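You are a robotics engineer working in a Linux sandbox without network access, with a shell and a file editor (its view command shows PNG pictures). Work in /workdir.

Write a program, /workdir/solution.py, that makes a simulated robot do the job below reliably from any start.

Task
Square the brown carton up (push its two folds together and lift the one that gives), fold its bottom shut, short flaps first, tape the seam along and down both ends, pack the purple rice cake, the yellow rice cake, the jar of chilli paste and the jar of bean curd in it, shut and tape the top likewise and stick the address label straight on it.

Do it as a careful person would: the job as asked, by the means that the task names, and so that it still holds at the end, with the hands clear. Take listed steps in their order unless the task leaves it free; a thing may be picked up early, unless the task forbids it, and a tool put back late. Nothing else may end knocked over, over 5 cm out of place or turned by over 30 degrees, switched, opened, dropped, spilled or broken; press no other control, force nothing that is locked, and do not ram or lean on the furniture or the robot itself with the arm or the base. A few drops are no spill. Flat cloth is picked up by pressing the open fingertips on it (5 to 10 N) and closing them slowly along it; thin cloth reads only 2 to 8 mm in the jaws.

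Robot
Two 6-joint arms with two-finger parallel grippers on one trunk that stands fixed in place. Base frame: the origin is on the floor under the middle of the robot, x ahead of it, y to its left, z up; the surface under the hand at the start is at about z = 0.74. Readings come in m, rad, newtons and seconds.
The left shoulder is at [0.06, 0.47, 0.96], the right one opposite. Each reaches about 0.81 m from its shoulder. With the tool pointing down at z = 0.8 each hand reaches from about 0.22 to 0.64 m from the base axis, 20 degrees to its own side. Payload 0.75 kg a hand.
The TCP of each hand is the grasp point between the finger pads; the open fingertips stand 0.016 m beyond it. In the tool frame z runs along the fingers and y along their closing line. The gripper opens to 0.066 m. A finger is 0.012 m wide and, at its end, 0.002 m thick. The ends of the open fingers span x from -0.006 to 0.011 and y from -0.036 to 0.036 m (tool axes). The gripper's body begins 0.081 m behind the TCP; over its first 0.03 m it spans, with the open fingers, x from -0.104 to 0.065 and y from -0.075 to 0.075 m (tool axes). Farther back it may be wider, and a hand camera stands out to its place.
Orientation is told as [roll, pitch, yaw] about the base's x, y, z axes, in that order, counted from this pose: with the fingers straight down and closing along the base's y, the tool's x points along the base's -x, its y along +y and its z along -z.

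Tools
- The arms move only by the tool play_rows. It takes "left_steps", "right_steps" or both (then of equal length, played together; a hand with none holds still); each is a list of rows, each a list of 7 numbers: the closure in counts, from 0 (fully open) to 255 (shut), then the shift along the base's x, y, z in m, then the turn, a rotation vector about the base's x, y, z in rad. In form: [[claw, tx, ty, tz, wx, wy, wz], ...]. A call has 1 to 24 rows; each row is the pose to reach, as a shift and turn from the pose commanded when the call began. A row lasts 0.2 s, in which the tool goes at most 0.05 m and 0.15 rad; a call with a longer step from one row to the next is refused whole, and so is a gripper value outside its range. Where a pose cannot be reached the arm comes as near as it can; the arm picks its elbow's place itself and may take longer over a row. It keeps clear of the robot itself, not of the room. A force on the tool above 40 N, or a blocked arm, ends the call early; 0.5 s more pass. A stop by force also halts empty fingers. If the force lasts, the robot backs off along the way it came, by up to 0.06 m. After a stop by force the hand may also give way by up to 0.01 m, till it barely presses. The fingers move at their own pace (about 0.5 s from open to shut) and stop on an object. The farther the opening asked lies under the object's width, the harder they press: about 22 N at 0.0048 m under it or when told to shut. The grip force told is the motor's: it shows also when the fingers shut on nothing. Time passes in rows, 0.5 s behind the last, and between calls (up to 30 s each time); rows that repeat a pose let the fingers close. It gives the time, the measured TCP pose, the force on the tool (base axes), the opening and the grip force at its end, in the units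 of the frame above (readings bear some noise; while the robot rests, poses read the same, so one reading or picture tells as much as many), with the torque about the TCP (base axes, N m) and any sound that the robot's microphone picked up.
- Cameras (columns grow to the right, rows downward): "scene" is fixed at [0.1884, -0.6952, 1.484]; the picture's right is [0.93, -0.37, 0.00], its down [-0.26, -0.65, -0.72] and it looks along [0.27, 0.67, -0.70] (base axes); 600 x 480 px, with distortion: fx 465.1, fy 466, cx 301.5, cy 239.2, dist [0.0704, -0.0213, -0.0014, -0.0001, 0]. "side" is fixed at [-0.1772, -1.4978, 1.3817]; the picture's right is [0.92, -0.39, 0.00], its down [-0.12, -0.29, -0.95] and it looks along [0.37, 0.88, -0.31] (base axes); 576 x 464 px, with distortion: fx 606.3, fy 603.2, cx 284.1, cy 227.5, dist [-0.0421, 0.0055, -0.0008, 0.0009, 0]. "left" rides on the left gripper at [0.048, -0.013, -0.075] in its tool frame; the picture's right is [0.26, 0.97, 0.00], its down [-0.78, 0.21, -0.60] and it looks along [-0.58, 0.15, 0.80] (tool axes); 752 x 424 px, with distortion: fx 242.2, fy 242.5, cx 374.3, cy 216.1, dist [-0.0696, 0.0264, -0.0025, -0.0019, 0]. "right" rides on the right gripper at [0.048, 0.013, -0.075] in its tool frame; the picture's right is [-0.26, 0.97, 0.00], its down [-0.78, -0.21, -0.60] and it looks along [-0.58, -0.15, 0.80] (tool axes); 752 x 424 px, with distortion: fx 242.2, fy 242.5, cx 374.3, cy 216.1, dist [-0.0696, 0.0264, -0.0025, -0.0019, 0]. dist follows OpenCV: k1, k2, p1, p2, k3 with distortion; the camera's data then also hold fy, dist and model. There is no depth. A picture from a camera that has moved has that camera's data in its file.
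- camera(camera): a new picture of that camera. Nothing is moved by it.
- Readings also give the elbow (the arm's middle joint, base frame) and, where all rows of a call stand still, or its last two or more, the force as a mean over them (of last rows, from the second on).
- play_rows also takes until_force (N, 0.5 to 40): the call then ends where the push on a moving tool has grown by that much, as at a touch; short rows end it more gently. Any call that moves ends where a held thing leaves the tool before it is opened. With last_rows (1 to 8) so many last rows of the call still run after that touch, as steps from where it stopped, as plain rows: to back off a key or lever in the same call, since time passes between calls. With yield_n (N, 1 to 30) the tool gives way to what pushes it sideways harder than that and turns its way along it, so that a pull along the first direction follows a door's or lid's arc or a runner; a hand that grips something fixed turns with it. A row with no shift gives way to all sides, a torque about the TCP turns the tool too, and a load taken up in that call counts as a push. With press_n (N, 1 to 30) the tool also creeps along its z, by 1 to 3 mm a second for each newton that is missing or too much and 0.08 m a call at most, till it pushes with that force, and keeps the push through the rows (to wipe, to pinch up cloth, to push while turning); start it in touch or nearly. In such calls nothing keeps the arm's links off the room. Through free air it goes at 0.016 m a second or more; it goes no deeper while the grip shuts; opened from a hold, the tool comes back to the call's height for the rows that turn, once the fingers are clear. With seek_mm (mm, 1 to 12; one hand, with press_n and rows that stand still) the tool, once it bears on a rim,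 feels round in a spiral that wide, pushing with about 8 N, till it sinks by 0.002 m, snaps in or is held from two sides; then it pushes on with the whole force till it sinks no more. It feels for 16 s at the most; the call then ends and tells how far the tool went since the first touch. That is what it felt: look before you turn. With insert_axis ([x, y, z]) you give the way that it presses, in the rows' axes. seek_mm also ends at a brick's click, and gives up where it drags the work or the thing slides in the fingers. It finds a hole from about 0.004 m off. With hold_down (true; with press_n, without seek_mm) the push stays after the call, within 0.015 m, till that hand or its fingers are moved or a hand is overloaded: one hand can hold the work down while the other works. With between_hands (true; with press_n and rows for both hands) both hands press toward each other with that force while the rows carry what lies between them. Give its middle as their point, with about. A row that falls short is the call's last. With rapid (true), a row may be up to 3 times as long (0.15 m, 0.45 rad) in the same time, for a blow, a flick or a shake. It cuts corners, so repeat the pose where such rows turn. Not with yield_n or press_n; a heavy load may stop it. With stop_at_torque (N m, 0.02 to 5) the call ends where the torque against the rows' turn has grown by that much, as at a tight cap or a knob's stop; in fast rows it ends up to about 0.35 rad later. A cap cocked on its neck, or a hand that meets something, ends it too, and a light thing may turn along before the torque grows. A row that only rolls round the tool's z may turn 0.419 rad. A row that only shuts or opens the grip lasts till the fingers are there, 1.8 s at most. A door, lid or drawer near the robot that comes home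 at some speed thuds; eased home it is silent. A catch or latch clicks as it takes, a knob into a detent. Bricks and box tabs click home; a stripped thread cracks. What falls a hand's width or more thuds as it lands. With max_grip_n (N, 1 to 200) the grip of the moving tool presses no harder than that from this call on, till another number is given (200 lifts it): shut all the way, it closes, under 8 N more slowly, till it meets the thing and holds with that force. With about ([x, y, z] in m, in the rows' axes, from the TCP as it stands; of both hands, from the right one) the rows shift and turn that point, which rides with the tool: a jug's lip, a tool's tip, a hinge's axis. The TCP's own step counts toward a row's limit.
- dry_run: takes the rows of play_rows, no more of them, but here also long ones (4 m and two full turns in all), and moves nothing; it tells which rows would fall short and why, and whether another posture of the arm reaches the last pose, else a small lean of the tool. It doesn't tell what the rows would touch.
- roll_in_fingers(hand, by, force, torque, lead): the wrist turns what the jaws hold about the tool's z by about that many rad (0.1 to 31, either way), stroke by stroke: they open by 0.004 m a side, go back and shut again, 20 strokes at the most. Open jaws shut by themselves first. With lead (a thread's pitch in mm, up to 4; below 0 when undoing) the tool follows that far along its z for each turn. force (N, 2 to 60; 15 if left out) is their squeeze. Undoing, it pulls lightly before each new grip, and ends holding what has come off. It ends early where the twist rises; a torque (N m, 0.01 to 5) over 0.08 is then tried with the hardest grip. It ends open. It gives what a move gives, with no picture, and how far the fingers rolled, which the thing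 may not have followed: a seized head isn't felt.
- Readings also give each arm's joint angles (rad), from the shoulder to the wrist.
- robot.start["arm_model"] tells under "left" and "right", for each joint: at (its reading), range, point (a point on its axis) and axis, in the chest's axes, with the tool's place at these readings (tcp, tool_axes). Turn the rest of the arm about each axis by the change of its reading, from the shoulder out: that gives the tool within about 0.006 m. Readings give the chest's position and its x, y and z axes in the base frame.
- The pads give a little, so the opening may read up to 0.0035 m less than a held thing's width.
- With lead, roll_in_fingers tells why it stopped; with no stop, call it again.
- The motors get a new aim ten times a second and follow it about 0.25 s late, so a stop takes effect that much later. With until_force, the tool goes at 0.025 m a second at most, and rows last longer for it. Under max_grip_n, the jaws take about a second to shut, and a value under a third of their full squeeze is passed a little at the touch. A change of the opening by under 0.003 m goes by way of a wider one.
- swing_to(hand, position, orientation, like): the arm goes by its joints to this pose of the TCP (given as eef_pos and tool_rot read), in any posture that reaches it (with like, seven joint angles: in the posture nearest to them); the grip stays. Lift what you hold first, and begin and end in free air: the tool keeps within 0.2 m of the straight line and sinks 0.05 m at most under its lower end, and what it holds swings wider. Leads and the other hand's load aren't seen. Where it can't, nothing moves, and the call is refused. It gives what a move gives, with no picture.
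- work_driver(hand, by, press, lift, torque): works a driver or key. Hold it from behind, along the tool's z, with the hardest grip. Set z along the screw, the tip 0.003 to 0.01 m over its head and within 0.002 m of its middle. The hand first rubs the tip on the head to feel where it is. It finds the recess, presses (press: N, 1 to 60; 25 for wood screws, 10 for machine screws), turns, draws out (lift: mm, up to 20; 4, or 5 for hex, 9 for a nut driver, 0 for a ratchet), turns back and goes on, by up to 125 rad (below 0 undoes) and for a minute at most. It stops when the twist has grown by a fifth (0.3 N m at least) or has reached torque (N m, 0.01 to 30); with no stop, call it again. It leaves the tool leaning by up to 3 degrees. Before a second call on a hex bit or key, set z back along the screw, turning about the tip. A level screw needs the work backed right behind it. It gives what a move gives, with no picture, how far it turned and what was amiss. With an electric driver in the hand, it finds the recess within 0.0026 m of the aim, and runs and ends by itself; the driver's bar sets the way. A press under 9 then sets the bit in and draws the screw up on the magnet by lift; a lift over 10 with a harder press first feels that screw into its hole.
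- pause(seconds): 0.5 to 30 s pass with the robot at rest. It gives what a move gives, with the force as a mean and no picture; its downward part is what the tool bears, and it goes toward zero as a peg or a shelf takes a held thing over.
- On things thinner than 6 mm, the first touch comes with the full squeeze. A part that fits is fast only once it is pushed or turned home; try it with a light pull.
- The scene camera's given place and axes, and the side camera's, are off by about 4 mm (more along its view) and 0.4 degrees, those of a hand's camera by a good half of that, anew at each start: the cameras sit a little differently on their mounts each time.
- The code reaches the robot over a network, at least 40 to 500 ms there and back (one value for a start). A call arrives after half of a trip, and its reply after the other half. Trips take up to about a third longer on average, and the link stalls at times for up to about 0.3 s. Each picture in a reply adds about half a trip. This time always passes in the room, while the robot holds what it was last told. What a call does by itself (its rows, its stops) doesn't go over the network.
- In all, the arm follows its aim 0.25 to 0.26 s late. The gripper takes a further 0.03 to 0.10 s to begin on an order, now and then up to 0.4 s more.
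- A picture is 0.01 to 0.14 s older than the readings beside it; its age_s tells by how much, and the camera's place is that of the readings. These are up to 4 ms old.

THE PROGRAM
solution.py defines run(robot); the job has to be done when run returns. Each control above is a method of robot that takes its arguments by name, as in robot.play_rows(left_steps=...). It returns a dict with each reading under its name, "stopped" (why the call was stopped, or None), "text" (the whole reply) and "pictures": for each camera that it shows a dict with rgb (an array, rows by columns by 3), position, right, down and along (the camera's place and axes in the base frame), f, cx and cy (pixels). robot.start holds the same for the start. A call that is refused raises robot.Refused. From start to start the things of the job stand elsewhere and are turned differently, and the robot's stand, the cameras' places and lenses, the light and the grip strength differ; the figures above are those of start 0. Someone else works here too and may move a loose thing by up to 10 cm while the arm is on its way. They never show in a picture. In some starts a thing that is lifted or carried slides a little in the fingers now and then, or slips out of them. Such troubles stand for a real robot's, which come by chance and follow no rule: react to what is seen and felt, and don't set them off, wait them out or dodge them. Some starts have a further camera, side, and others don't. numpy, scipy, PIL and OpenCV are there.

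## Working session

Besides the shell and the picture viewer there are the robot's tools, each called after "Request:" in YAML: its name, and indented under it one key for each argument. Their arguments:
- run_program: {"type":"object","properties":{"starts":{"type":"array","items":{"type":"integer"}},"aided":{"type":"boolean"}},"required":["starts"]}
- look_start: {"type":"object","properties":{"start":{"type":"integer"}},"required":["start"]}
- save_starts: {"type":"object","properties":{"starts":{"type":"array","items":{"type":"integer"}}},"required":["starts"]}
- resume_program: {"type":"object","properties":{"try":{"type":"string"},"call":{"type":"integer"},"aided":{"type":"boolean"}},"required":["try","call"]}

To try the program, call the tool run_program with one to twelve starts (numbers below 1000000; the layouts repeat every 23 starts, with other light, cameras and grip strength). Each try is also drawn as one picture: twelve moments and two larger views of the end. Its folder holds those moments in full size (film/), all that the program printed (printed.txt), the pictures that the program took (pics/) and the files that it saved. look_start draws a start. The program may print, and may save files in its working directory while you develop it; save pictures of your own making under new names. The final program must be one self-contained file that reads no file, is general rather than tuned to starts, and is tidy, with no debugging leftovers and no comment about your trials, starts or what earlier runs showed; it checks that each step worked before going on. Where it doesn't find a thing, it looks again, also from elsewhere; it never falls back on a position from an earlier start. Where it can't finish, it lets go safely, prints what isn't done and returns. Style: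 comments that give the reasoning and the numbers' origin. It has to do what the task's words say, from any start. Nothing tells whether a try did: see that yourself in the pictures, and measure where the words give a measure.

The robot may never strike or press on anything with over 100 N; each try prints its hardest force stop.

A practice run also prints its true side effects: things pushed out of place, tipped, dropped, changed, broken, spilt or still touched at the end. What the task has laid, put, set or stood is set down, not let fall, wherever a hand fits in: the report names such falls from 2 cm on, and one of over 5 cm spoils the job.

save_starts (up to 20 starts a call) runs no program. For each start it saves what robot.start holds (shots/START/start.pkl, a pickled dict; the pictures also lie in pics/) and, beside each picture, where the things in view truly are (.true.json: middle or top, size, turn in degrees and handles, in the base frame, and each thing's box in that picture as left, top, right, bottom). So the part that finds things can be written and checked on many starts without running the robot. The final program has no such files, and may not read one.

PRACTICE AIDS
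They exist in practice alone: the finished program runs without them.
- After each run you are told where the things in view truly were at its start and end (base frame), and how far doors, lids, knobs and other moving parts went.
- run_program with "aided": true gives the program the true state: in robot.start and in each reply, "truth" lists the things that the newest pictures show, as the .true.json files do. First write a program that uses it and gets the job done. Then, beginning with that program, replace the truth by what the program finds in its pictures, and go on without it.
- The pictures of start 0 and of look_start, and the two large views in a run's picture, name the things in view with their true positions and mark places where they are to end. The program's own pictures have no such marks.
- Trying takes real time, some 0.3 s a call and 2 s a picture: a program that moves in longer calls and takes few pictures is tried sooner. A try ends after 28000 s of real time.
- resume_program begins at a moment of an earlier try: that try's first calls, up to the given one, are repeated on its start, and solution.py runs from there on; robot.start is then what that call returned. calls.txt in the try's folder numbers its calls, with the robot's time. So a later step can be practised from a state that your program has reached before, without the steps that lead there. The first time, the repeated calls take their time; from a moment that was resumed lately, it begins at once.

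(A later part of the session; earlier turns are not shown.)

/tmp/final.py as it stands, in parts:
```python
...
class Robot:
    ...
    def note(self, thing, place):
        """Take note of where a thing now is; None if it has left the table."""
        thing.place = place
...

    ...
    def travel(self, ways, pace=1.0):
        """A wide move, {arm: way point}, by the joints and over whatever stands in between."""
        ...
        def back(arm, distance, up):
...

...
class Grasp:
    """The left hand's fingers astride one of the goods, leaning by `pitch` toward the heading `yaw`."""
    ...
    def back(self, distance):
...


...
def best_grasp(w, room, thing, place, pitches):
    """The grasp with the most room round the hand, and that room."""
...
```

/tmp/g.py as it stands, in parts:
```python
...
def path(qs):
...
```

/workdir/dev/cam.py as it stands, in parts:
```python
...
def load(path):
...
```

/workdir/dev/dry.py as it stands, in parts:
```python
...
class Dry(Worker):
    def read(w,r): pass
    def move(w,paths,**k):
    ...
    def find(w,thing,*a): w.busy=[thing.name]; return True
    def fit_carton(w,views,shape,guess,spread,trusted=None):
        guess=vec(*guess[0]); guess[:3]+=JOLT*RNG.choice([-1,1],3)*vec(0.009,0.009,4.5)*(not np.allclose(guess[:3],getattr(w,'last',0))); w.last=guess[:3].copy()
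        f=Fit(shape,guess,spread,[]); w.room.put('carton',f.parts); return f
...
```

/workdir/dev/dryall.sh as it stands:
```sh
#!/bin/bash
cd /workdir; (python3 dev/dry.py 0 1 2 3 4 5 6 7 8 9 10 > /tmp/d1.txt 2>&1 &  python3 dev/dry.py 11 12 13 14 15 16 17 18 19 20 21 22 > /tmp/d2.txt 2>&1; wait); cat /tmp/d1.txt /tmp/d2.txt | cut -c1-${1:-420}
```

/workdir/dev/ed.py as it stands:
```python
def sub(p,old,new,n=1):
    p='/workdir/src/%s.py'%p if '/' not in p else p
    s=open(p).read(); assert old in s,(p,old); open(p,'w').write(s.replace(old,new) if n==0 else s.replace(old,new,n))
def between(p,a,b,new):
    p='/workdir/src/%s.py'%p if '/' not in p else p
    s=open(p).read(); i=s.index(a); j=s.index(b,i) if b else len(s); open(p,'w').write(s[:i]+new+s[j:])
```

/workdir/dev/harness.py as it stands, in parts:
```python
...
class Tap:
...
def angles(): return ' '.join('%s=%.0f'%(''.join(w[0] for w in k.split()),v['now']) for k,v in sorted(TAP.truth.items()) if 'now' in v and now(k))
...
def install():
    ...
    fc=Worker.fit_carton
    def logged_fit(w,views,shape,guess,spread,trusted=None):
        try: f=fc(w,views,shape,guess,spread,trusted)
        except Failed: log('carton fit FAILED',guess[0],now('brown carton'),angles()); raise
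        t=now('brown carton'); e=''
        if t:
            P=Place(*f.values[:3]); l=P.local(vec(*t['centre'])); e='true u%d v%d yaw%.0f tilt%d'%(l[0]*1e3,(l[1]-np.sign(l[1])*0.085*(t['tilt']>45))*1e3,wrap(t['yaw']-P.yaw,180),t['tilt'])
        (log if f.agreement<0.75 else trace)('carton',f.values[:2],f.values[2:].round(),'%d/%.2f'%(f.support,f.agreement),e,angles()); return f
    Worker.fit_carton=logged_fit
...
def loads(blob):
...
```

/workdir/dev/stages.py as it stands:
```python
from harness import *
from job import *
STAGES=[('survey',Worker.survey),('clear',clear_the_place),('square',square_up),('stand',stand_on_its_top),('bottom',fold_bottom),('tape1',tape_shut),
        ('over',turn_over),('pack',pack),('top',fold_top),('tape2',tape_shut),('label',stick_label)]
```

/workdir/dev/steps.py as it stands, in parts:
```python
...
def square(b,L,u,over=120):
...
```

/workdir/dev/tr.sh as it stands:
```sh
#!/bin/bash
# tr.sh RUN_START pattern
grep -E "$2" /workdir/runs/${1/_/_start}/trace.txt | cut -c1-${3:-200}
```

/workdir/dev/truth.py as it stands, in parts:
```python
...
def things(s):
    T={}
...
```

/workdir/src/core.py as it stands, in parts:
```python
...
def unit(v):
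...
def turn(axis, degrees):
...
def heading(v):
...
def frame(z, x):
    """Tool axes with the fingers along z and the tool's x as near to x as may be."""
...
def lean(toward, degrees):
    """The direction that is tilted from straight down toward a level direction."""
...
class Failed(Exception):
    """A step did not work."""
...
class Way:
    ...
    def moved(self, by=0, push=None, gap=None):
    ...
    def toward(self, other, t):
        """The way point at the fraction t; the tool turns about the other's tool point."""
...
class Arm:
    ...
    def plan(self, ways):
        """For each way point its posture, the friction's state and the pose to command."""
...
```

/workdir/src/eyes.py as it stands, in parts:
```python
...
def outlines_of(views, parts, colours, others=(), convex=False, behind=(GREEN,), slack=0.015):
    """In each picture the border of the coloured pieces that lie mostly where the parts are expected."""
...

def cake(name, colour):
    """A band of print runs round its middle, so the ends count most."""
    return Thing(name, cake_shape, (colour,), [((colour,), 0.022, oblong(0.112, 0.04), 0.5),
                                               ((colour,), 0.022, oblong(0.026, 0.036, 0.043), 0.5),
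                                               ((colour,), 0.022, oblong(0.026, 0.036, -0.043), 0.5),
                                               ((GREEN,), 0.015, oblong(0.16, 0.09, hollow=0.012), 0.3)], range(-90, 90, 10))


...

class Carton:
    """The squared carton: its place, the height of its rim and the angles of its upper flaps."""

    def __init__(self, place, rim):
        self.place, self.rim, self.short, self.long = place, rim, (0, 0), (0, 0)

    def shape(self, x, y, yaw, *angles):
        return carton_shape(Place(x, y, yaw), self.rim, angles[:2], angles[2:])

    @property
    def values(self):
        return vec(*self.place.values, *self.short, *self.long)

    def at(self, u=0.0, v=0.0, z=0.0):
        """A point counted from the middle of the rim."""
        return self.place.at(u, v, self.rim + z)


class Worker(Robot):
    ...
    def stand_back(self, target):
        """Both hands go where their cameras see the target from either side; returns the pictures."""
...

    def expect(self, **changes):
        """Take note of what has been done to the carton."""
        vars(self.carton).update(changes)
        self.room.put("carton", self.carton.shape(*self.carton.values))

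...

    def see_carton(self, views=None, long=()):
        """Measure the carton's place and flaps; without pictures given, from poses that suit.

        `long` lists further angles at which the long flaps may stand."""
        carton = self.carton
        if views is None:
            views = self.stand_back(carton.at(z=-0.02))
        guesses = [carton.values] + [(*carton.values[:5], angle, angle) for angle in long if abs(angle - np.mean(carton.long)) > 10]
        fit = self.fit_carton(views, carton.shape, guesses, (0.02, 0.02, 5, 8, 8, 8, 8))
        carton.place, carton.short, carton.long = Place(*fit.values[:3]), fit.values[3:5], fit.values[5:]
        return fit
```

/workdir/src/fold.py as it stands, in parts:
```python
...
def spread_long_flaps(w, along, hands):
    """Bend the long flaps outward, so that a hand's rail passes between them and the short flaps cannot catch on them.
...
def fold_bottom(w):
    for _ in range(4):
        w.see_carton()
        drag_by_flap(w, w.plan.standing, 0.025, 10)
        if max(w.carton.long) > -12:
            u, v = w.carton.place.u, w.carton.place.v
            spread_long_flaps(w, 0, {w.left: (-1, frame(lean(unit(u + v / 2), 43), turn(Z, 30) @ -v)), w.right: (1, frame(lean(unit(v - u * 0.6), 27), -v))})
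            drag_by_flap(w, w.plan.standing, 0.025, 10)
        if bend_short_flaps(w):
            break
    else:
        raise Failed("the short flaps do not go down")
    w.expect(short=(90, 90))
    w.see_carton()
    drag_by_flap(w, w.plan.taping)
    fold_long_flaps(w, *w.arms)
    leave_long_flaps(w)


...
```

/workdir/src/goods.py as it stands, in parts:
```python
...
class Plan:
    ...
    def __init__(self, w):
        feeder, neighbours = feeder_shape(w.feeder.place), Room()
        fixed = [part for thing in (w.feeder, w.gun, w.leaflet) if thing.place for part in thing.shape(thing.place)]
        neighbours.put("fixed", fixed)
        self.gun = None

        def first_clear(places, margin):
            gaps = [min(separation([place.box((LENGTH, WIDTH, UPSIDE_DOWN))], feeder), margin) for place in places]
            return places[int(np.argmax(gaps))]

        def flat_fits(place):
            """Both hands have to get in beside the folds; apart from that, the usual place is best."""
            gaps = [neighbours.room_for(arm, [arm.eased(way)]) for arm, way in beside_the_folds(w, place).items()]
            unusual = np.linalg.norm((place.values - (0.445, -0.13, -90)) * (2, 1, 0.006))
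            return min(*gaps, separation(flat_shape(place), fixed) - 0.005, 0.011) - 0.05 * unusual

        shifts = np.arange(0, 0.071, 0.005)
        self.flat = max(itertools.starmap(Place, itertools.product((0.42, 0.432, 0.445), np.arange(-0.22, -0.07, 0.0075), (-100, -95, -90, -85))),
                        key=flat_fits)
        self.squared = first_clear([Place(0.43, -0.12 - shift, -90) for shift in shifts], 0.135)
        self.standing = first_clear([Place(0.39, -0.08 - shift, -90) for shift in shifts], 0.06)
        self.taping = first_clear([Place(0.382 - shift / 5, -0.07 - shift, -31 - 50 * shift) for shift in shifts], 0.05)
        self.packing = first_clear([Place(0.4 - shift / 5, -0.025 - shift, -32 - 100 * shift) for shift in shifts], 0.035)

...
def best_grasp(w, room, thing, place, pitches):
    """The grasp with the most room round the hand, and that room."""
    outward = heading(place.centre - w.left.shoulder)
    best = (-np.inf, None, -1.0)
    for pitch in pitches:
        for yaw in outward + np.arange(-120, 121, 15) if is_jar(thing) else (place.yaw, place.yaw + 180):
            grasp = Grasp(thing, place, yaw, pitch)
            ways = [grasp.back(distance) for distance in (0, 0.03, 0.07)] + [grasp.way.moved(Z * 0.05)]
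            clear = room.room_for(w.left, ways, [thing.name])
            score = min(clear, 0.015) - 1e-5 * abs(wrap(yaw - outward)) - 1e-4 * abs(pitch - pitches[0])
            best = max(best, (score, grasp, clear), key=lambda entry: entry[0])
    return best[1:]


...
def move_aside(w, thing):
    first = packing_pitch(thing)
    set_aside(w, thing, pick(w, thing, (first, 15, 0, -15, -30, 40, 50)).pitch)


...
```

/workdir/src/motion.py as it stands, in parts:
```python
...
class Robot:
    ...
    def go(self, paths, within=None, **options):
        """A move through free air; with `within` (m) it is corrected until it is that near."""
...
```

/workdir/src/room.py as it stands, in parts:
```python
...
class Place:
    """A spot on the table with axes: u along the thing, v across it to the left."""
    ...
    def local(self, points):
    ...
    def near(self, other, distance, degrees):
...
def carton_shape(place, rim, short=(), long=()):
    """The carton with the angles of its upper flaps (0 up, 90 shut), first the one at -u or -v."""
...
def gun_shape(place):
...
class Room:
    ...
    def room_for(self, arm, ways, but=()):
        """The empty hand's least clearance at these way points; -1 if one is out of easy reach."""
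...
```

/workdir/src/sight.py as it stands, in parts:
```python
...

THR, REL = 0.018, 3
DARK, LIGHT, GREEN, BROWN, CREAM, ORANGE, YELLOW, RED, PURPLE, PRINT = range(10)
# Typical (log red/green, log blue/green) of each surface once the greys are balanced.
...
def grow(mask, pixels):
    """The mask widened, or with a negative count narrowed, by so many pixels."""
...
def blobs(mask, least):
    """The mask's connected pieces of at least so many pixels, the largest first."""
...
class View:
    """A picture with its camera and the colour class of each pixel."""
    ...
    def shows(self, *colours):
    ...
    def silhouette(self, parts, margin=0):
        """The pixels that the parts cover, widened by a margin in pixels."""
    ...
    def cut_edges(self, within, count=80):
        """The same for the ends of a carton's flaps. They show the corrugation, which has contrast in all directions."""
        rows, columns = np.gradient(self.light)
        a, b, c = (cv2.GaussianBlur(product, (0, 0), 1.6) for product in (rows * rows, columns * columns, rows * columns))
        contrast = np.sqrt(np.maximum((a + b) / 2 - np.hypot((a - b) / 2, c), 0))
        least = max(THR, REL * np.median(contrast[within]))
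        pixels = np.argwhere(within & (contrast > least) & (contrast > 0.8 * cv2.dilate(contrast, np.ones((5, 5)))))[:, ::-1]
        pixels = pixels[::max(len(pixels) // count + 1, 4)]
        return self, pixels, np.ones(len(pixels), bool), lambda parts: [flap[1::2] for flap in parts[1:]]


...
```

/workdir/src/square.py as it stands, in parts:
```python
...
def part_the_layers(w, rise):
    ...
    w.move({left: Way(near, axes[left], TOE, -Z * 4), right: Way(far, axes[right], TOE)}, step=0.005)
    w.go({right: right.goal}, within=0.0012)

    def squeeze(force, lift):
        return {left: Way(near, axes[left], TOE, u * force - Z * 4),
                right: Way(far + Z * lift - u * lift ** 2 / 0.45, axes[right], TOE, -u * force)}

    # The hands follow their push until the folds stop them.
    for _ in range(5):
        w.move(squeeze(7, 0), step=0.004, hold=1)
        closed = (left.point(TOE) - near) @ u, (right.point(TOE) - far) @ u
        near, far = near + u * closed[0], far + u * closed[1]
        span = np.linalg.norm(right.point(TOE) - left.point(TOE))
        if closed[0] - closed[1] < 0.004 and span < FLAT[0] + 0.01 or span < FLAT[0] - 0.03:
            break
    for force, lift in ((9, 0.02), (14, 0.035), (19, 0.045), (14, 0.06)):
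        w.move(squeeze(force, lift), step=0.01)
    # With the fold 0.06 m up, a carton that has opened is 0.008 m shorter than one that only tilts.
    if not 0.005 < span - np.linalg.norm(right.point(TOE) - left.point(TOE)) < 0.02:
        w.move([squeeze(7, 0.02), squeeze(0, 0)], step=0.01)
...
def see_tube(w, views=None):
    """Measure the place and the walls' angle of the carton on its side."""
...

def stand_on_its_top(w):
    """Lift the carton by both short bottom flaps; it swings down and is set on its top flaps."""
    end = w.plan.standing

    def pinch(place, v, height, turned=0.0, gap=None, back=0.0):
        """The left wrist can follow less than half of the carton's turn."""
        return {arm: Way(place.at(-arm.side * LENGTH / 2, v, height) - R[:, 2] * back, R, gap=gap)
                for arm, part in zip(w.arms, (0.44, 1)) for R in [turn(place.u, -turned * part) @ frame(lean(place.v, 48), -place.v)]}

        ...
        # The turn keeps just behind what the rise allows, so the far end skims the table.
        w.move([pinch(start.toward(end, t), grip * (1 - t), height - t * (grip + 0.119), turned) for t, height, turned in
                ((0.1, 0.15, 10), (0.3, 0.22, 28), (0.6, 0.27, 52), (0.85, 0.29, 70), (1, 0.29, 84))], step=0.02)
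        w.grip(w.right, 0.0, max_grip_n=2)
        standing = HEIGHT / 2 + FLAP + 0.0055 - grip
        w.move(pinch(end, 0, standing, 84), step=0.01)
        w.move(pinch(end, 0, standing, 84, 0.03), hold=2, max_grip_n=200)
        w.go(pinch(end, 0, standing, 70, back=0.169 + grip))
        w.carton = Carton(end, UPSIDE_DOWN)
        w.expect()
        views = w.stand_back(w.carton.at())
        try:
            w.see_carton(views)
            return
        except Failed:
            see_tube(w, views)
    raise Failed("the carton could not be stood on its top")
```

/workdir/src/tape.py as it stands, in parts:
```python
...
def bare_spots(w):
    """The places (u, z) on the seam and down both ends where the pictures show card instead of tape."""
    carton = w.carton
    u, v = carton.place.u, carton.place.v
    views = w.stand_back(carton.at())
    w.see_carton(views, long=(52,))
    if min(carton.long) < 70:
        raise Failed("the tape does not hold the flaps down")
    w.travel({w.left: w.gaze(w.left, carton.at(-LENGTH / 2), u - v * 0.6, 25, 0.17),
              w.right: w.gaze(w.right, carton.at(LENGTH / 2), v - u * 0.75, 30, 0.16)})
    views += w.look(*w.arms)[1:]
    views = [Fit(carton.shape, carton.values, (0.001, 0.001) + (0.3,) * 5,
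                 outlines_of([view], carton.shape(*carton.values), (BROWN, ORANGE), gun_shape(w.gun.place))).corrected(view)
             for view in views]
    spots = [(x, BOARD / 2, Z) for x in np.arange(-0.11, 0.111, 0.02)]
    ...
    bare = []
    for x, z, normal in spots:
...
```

```bash
cd /workdir; cat > /tmp/s2.py <<'E'
import sys,pickle; sys.path[:0]=['/workdir/dev','/workdir/src']
from stages import *
w=loads(pickle.load(open('runs/077_start14/marks.pkl','rb'))['survey'][1])
j=w.goods[3]; w.note(j,Place(0.566,0.059,0)); w.note(w.goods[0],Place(0.542,0.333,86))
print({n:t.place and t.place.values.round(2) for n,t in w.things.items()})
outward=heading(j.place.centre-w.left.shoulder); print(outward)
for pitch in (15,30,40,50,60):
    row=[]
    for yaw in outward+np.arange(-90,91,15):
        g=Grasp(j,j.place,yaw,pitch); ways=[g.back(d) for d in (0,0.03,0.07)]+[g.way.moved(Z*0.05)]
        c=w.room.room_for(w.left,ways,[j.name]); 
        who='' if c==-1 else min(w.room.faces,key=lambda n:9 if n==j.name else w.room.room_for(w.left,ways,[m for m in w.room.faces if m!=n]))[:3]
        row.append('.' if c==-1 else '%d%s'%(c*1e3,who))
    print(pitch,*row)
E
python3 /tmp/s2.py
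```

```text
{'flat carton': array([  0.37,  -0.18, -99.72]), 'tape gun': array([ 0.51, -0.52, -0.45]), 'purple rice cake': array([ 0.54,  0.33, 86.  ]), 'yellow rice cake': array([ 0.41,  0.33, 49.68]), 'jar of chilli paste': array([ 0.35,  0.21, -0.38]), 'jar of bean curd': array([0.57, 0.06, 0.  ]), 'leaflet': array([ 0.83, -0.25,  0.  ]), 'label feeder': array([ 0.56,  0.17, 21.26])}
-39.08533209419288
15 . . . . . . . . . . . . .
30 . . . -16lab -16lab -16lab -4lab -9lab -12lab -8lab . . .
40 . . . -31lab -23lab -13lab -9lab -13lab -15lab -5lab . . .
50 . . . -46lab -23lab -16lab . -17lab -13lab -6lab . . .
60 . . . -48lab -23lab -22lab . -19lab -16lab 0lab . . .
```

```bash
cd /workdir; ls runs/077_start1/film; dev/tr.sh 077_6 'stand_on' 200 | cut -c1-150; dev/tr.sh 077_12 'stand_on' 200 | cut -c1-150; python3 dev/show.py 077_1 165 166 167 181 182 183 -s 0.55
```

```text
00_0s.png
01_24s.png
02_46s.png
03_73s.png
04_102s.png
05_125s.png
06_150s.png
07_181s.png
08_230s.png
09_263s.png
10_298s.png
11_326s.png
 159 #95 stand_on_its_top:235 l p276.1,-10.6,962.4 e0,0,-4 F1,-5,-1 w50 | r p270.1,-251.4,966.3 e0,-1,0 F1,1,0 w50
 162 #96 stand_on_its_top:236 l p327.8,-11.1,833.6 e1,1,-1 F0,-1,1 w50 | r p319.3,-254.4,831.0 e-1,-2,-4 F-1,0,1 w50
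 162 #97 stand_on_its_top:236 r p322.5,-250.6,837.3 e2,1,2 F0,0,-3 w50
 163 #98 stand_on_its_top:236 l p327.7,-11.8,834.4 e1,0,-1 F-1,3,-1 w50 | r p320.2,-252.7,835.3 e0,-1,0 F0,0,1 w50
 168 #99 stand_on_its_top:238 l p325.2,-15.4,836.3 e-2,-3,1 F0,-1,0 w3 | r p318.1,-252.7,834.1 e-2,-1,-1 F0,1,1 w6
 170 #100 stand_on_its_top:239 r p316.8,-249.8,834.4 e-4,2,-1 F-1,2,1 w3
 174 #101 stand_on_its_top:241 l p388.2,40.1,1030.3 e-2,0,0 F-4,5,-2 w4 | r p389.3,-199.8,1029.9 e-1,0,0 F-5,-4,-2 w3
 176 #102 stand_on_its_top:243 r p389.8,-199.7,1030.3 e0,0,0 F-1,-1,-1 w3
 177 #103 stand_on_its_top:245 l p389.8,40.0,1009.5 e0,0,4 F3,-4,4 w4 | r p390.0,-200.4,1007.0 e0,0,1 F6,2,6 w3
 179 #104 stand_on_its_top:246 l p390.8,38.8,1009.2 e1,-1,3 F2,-3,2 w30 | r p390.1,-201.1,1006.5 e0,-1,0 F1,1,0 w30
 180 #105 stand_on_its_top:247 l p374.9,39.9,1051.9 e0,0,-2 F0,0,-2 w30 | r p408.3,-199.5,1051.2 e0,1,-1 F1,0,-1 w30
 184 #117 stand_on_its_top:235 l p272.5,-17.3,962.8 e1,0,-4 F0,-5,0 w50 | r p263.4,-256.6,966.2 e-1,0,-1 F0,1,0 w50
 186 #118 stand_on_its_top:236 l p320.7,-17.7,830.9 e-2,1,-4 F-1,1,2 w50 | r p311.1,-261.1,832.1 e-4,-3,-3 F1,1,1 w50
 187 #119 stand_on_its_top:236 l p322.6,-17.5,831.2 e0,1,-4 F1,0,-1 w50 | r p315.1,-258.5,834.8 e0,0,0 F0,0,-1 w50
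 188 #120 stand_on_its_top:236 l p322.8,-18.8,833.3 e0,0,-2 F0,-1,-1 w50
 192 #121 stand_on_its_top:238 l p325.2,-18.4,836.9 e3,0,2 F0,0,-1 w3 | r p318.1,-260.0,837.0 e3,-1,2 F0,-1,1 w3
 193 #122 stand_on_its_top:239 r p318.1,-259.9,837.0 e3,-1,2 F0,-1,0 w3
 198 #123 stand_on_its_top:241 l p387.9,39.5,1033.9 e-2,0,4 F-3,4,-3 w4 | r p390.1,-202.4,1030.9 e0,-2,1 F-4,-3,-2 w3
 199 #124 stand_on_its_top:243 r p390.8,-203.1,1030.8 e1,-3,1 F-5,-2,-1 w4
 201 #125 stand_on_its_top:245 l p390.8,40.1,1011.9 e1,0,6 F4,-6,4 w4 | r p392.0,-203.8,1006.1 e2,-4,0 F2,2,2 w3
 202 #126 stand_on_its_top:246 l p390.1,40.5,1010.7 e0,1,5 F3,-4,2 w30 | r p391.9,-204.7,1006.3 e2,-5,0 F1,1,0 w30
 203 #127 stand_on_its_top:247 l p377.4,42.1,1055.7 e2,2,2 F0,1,-1 w30 | r p409.3,-204.3,1049.6 e1,-4,-3 F1,0,-1 w30
(528, 1242, 3)
```

View /workdir/pics/t.png

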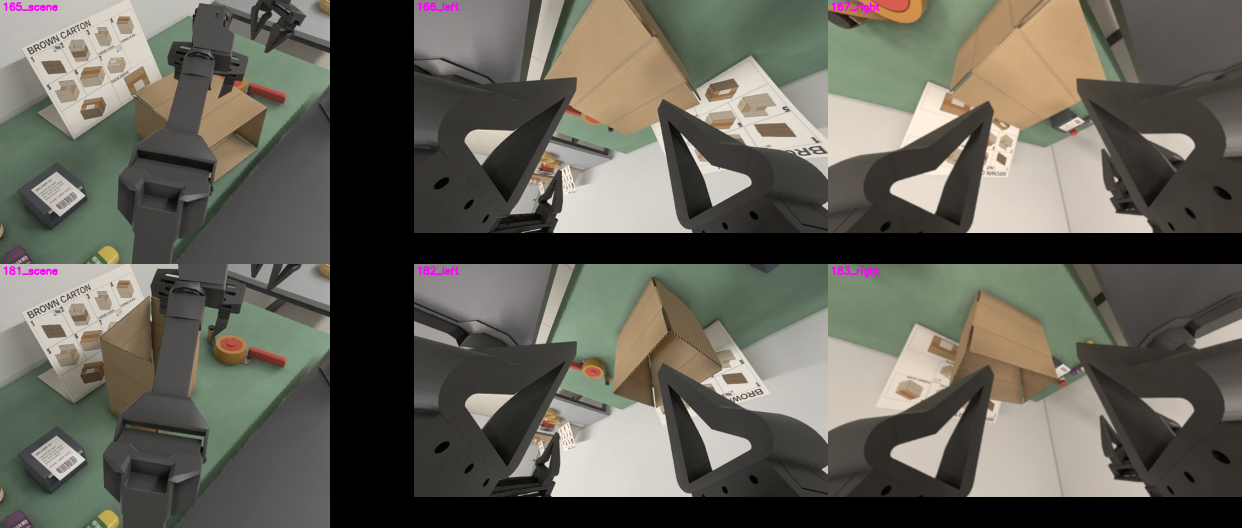

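```bash
cd /workdir; python3 - <<'E'
import sys; sys.path.insert(0,'dev')
from ed import *
sub('sight',"THR, REL = 0.018, 3\n","")
sub('sight',"max(THR, REL * np.median","max(0.018, 3 * np.median")
sub('eyes','''def cake(name, colour):''','''def flap_ends_in(views, parts):
    """In each picture the cut edges on large pieces of card near where the ends of the carton's flaps are expected."""
    edges = []
    for view in views:
        distance = np.linalg.norm(np.vstack(parts).mean(axis=0) - view.position)
        card = np.any(blobs(grow(grow(grow(view.shows(BROWN, ORANGE), 2), -8), 6), 1500), axis=0)
        within = card & view.silhouette([flap[1::2] for flap in parts[1:]], 0.04 * view.f / distance)
        if within.any():
            edges.append(view.cut_edges(within))
    return edges


def cake(name, colour):''')
between('eyes','class Carton:','    def at(self, u=0.0, v=0.0, z=0.0):\n        """A point counted','''class Carton:
    """The squared carton: its place, the height of its rim, the angles of its upper flaps and how far it is out of square."""

    def __init__(self, place, rim):
        self.place, self.rim, self.short, self.long, self.skew = place, rim, (0, 0), (0, 0), 0.0

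    def shape(self, x, y, yaw, skew, *angles):
        place = Place(x, y, yaw)
        return [points + np.outer(place.local(points)[:, 1], place.u) * np.radians(skew)
                for points in carton_shape(place, self.rim, angles[:2], angles[2:])]

    @property
    def values(self):
        return vec(*self.place.values, self.skew, *self.short, *self.long)

''')
between('eyes','    def fit_carton(','    def expect(','''    def fit_carton(self, views, shape, guesses, spread, flap_ends=False):
        """The best fit of a shape of the carton from these guesses; if none serves, from places round about."""
        gun = gun_shape(self.gun.place) if self.gun.place else ()

        def fit_from(start):
            parts = shape(*start)
            return Fit(shape, start, spread, outlines_of(views, parts, (BROWN, ORANGE), gun) + (flap_ends_in(views, parts) if flap_ends else []))

        fits = []
        for turned, (dx, dy) in itertools.product((0, 20, -20), ((0, 0), (0.06, 0), (-0.06, 0), (0, 0.06), (0, -0.06))):
            fits += [fit_from(vec(x + dx, y + dy, yaw + turned, *rest)) for x, y, yaw, *rest in guesses]
            best = max(fits, key=lambda fit: fit.support * fit.agreement)
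            if best.support > 60 and best.agreement > 0.72:
                break
        if not Place(*best.values[:3]).near(Place(*guesses[0][:3]), 0.02, 6):
            best = max(best, fit_from(vec(*best.values[:3], *guesses[0][3:])), fit_from(best.values), key=lambda fit: fit.support * fit.agreement)
        if best.support < 40 or best.agreement < 0.6:
            raise Failed("the carton does not look as it should")
        self.room.put("carton", best.parts)
        return best

''')
s=open('src/eyes.py').read(); i=s.index('    def see_carton(')
s=s[:i]+'''    def see_carton(self, views=None, long=()):
        """Measure the carton's place and flaps; without pictures given, from poses that suit.

        `long` lists the angles at which the long flaps may stand, if that is in doubt."""
        carton = self.carton
        if views is None:
            views = self.stand_back(carton.at(z=-0.02))
        if long:
            fit = self.fit_carton(views, carton.shape, [(*carton.values[:6], angle, angle) for angle in long], (0.02, 0.02, 5, 3) + (0.1,) * 4)
            carton.place, carton.long = Place(*fit.values[:3]), fit.values[6:]
        # Flaps that lie level hardly show in the outline, so they are left as they are.
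        fit = self.fit_carton(views, carton.shape, [carton.values], (0.02, 0.02, 5, 3, *np.where(carton.values[4:] > 80, 0.1, 8)), min(carton.long) < 80)
        carton.place, carton.skew, carton.short, carton.long = Place(*fit.values[:3]), fit.values[3], fit.values[4:6], fit.values[6:]
'''
open('src/eyes.py','w').write(s)
sub('tape',"w.see_carton(views, long=(52,))","w.see_carton(views, long=(90, 52))")
sub('tape',"(0.001, 0.001) + (0.3,) * 5","(0.001, 0.001) + (0.3,) * 6")
sub('fold',"""            u, v = w.carton.place.u, w.carton.place.v
            spread_long_flaps(w, 0, {w.left: (-1, frame(lean(unit(u + v / 2), 43), turn(Z, 30) @ -v)), w.right: (1, frame(lean(unit(v - u * 0.6), 27), -v))})
""","""            spread_long_flaps(w, 0, {arm: (-arm.side, frame(lean(inward, 27), -inward)) for arm in w.arms for inward in [w.carton.place.u * arm.side]})
""")
sub('goods',"""    for _ in range(5):
        planned = thing.place
        grasp, clear = best_grasp(w, w.room, thing, planned, pitches)
        if clear < -0.004:""","""    for count in range(5):
        planned = thing.place
        grasp, clear = best_grasp(w, w.room, thing, planned, pitches)
        # The hand's model is some millimetres too large; after a second look a tight grasp is tried too.
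        if clear < (-0.012 if count else -0.004):""")
sub('goods',"np.arange(-120, 121, 15)","np.arange(-120, 121, 10)")
sub('goods',"(first, 15, 0, -15, -30, 40, 50)","(first, 15, 0, -15, -30, 40, 50, 60)")
sub('goods',"Place(0.43, -0.12 - shift, -90)","Place(0.437, -0.12 - shift, -90)")
between('square','def stand_on_its_top(w):','        w.carton = Carton(end','''def push_tube_away(w):
    """Push the carton on its side away from the arms' plate, with both hands' fingertips at the edge of its upper flap."""
    start = w.tube[0]
    end = Place(w.plan.squared.centre[0], start.centre[1], -90)

    def behind(place, back=0.0, up=0.0):
        return {arm: Way(place.at(-arm.side * 0.08, -FLAT[1] / 2 - 0.004 - back, WIDTH - 0.01 + up),
                         frame(lean(place.u * arm.side, 15), -place.v), FINGERTIP, gap=0.0) for arm in w.arms}

    w.travel(behind(start, 0.015, 0.05))
    w.go([behind(start, 0.015), behind(start), behind(start.toward(end, 0.5)), behind(end), behind(end, 0.015), behind(end, 0.015, 0.05)], step=0.008)
    w.tube = end, w.tube[1]
    see_tube(w)


def stand_on_its_top(w):
    """Lift the carton by both short bottom flaps; it swings down and is set on its top flaps."""
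    end, grip = w.plan.standing, -0.119

    def pinch(place, v, height, turned=0.0, gap=None, back=0.0):
        """The left wrist can follow less than half of the carton's turn."""
        return {arm: Way(place.at(-arm.side * LENGTH / 2, v, height) - R[:, 2] * back, R, gap=gap)
                for arm, part in zip(w.arms, (0.44, 1)) for R in [turn(place.u, -turned * part) @ frame(lean(place.v, 48), -place.v)]}

    for _ in range(3):
        # The hands' cameras stand out 0.095 m behind the pinch and have to stay in front of the arms' plate;
        # so the fingers also come in high.
        if min(way.p[0] for way in pinch(w.tube[0], grip, 0).values()) < SLAB[:, 0].max() + 0.1:
            push_tube_away(w)
        place, angle = w.tube
        start = place.moved(u=0.1 / np.tan(np.radians(angle)))
        w.travel(pinch(start, -0.14, 0.2, 0, 0.05, 0.04))
        w.go([pinch(start, grip, 0.126, back=0.045), pinch(start, grip, 0.126), pinch(start, grip, 0.095)], within=0.002)
        # The right hand turns the carton; the left grip is so light that its flap turns between the pads.
        w.move(pinch(start, grip, 0.095, gap=0.0), hold=5, max_grip_n=2)
        w.grip(w.right, 0.0, max_grip_n=15)
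        # The turn keeps just behind what the rise allows, so the far end skims the table.
        w.move([pinch(start.toward(end, t), grip * (1 - t), height, turned) for t, height, turned in
                ((0.1, 0.15, 10), (0.3, 0.22, 28), (0.6, 0.27, 52), (0.85, 0.29, 70), (1, 0.29, 84))], step=0.02)
        w.grip(w.right, 0.0, max_grip_n=2)
        standing = HEIGHT / 2 + FLAP + 0.0055 - grip
        w.move(pinch(end, 0, standing, 84), step=0.01)
        w.move(pinch(end, 0, standing, 84, 0.03), hold=2, max_grip_n=200)
        w.go(pinch(end, 0, standing, 70, back=0.05))
''')
s=open('dev/harness.py').read()
s=s.replace("def logged_fit(w,views,shape,guess,spread,trusted=None):","def logged_fit(w,views,shape,guess,spread,trusted=False):").replace("f.agreement<0.75","f.agreement<0.66")
open('dev/harness.py','w').write(s)
E
grep -n "fit_carton\|see_carton\|\.values" dev/dry.py; cat dev/dry.py | head -80
```

```text
15:            t=None if p is None else th.fit(views,p).values if th.colours else p.values
49:    def fit_carton(w,views,shape,guess,spread,trusted=None):
89:    print(s,'t=%.0f'%w.robot.t,'flat %s %d'%(w.plan.flat.values.round(3),1e3*min(Room().plus('f',feeder_shape(Place(*P['label feeder']))+gun_shape(Place(*P['tape gun']))).room_for(a,[a.eased(x)]) for a,x in beside_the_folds(w,w.plan.flat).items())),'pack %.3f'%w.plan.packing.centre[1],*NOTES,'|',*['%s/%s/%s %d'%(*k,d*1e3) for k,d in w.worst.items() if d<-0.005],flush=True)
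#!/usr/bin/env python3
"""kinematic dry run of all stages on the layouts: reach and clearance from everything but the carton"""
import sys,os,pickle,traceback,collections; sys.path[:0]=['/workdir/dev','/workdir/src']
from stages import *
import harness, square, tape, vis, t_survey
from truth import things
def layout(s):
    f='/workdir/dev/layout_%d.pkl'%s
    if os.path.exists(f): return pickle.load(open(f,'rb'))
    V=vis.start_views(s); T=things(s); views=[V[k] for k in ('scene','left','right')]; P={}; others=[]
    for th in things_of_the_job():
        t=t_survey.true_place(T,th.name)
        if t is None:
            p=th.search(views,flat_shape(Place(*P['flat carton']))+others if th.name=='leaflet' else [])
            t=None if p is None else th.fit(views,p).values if th.colours else p.values
        P[th.name]=t
        if t is not None: others+=th.shape(Place(*t))
    green=blobs(grow(np.any([v.sample(v.shows(GREEN),GRID,False) for v in views],axis=0),-2),1000)
    P['table']=ConvexHull(GRID[np.any(green,axis=0)][:,:2]).equations
    pickle.dump(P,open(f,'wb')); return P
class Fake:
    def __init__(s,n): s.start=pickle.load(open('/workdir/shots/%d/start.pkl'%n,'rb')); s.t=0
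    def play_rows(s,**k): s.t+=0.8+0.2*len(k.get('left_steps') or k.get('right_steps')); return dict(stopped=None,text='')
    def pause(s,seconds): s.t+=seconds
JOLT=float(os.environ.get('JOLT',0)); RNG=np.random.default_rng()
class Dry(Worker):
    def read(w,r): pass
    def move(w,paths,**k):
        paths=listed(paths); fr=[f.name for f in traceback.extract_stack() if f.filename.startswith('/workdir/src') and 'motion' not in f.filename and f.name[0]!='<']
        for a,ways in paths.items():
            for way in ways:
                q=a.nearest(way.p,way.R,a.q_goal)
                if q is None: continue
                for name in w.room.faces:
                    if name in('carton','flat carton') or (fr[-1],name) in (('take_gun','tape gun'),('put_gun_back','tape gun')) or fr[-1] in('pick','set_aside') and name in w.busy: continue
                    r=copy.copy(w.room); r.faces={name:w.room.faces[name]}
                    p,R,places,_=a.fk(q); fin=FINGER_BALLS+vec(0,(way.gap if way.gap is not None else a.gap)/2,0,0); balls=np.vstack([HAND_BALLS,fin,fin*vec(1,-1,1,1),a.carried])
                    d=(r.distance(p+balls[:,:3]@R.T)-balls[:,3]).min(); key=(fr[-1],a.name[0],name.split()[-1] if 'rice' not in name else name[:6]); w.worst[key]=min(w.worst.get(key,1),d)
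        ok=Robot.move(w,paths,**k)
        for a in paths:
            a.p,a.R,a.q=a.goal.p,a.goal.R,a.q_goal; a.width=max(a.gap,0.05 if a is w.left else 0.022)
        return ok
    def bear(w,ways,reach): w.move(ways); return dict.fromkeys(ways,0.0)
    def touch(w,directions,reach,**k):
        w.move({a:a.goal.moved(d*0.008) for a,d in directions.items()}); return []
    def view(w,*a): return None
    def look(w,*a): return []
    def find(w,thing,*a): w.busy=[thing.name]; return True
    def fit_carton(w,views,shape,guess,spread,trusted=None):
        guess=vec(*guess[0]); guess[:3]+=JOLT*RNG.choice([-1,1],3)*vec(0.009,0.009,4.5)*(not np.allclose(guess[:3],getattr(w,'last',0))); w.last=guess[:3].copy()
        f=Fit(shape,guess,spread,[]); w.room.put('carton',f.parts); return f
route=Room.route
def logged(room,arm,way,*a,**k):
    r=route(room,arm,way,*a,**k)
    if room.miss>0.012: NOTES.append('route %s %s %d'%([f.name for f in traceback.extract_stack() if f.filename.startswith('/workdir/src') and 'motion' not in f.filename and f.name[0]!='<'][-1],arm.name[0],room.miss*1e3))
    return r
Room.route=logged
ptl=square.part_the_layers
def part(w,rise):
    try: ptl(w,rise)
    except Failed as e:
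        if 'did not part' not in str(e): raise RuntimeError(e)
    f=w.flat.place; w.move({w.left:w.left.goal.moved(f.at(-0.205)-w.left.goal.at)}); w.tube=f.moved(u=-WIDTH/2),22
square.part_the_layers=part
tape.Stroke.align=lambda s,w,rolling=0:0
tape.gap_between_flaps=lambda *a:0.0
bs=tape.bare_spots
def bare(w):
    o=tape.outlines_of; tape.outlines_of=lambda *a,**k:[]
    try: return bs(w)
    finally: tape.outlines_of=o
tape.bare_spots=bare
import label
label.see_label=lambda w,shape,spread,views: np.zeros(len(spread))
Thing.search0=Thing.search
Thing.search=lambda s,views,*a,**k: Thing.search0(s,views,*a,**k) if views else True
import goods
def counted(w,thing,f=goods.move_aside): f(w,thing)
goods.move_aside=counted; import pack as packmod; sys.modules['pack'].move_aside=counted
if __name__=='__main__':
```

```bash
cd /workdir
JOLT=1 dev/dryall.sh 220 | sed 's/ flat \[[^]]*\]//; s/route drag_by_flap r 12//'
```

```text
0 t=844 11 pack -0.025  |
1 t=868 12 pack -0.025 | stand_on_its_top/l/slab -18
2 t=100 2 pack -0.075 FAILED square Failed('the left hand cannot reach [ 0.478 -0.039  0.827]') ['square:201', 'square:122', 'motion:111'] | pick/l/feeder -12
3 t=818 11 pack -0.025  | stand_on_its_top/r/slab -5
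4 t=866 12 pack -0.025 |
5 t=829 16 pack -0.025  |
6 t=830 16 pack -0.025  |
7 t=885 12 pack -0.025 | stand_on_its_top/l/slab -18
8 t=831 11 pack -0.025  |
9 t=852 16 pack -0.025  |
10 t=882 12 pack -0.025 |
11 t=820 3 pack -0.025 | stand_on_its_top/l/slab -18
12 t=860 7 pack -0.025  | stand_on_its_top/r/slab -18
13 t=846 6 pack -0.025 |
14 t=841 16 pack -0.025 | stand_on_its_top/r/slab -9
15 t=855 13 pack -0.025  |
16 t=820 10 pack -0.025  | stand_on_its_top/r/slab -18
17 t=844 7 pack -0.025 | stand_on_its_top/l/slab -18
18 t=824 11 pack -0.025  | stand_on_its_top/r/slab -18
19 t=834 11 pack -0.025  |
20 t=804 11 pack -0.025  | stand_on_its_top/l/slab -6 stand_on_its_top/r/slab -6
21 t=824 13 pack -0.025  |
22 t=831 12 pack -0.025  |
```

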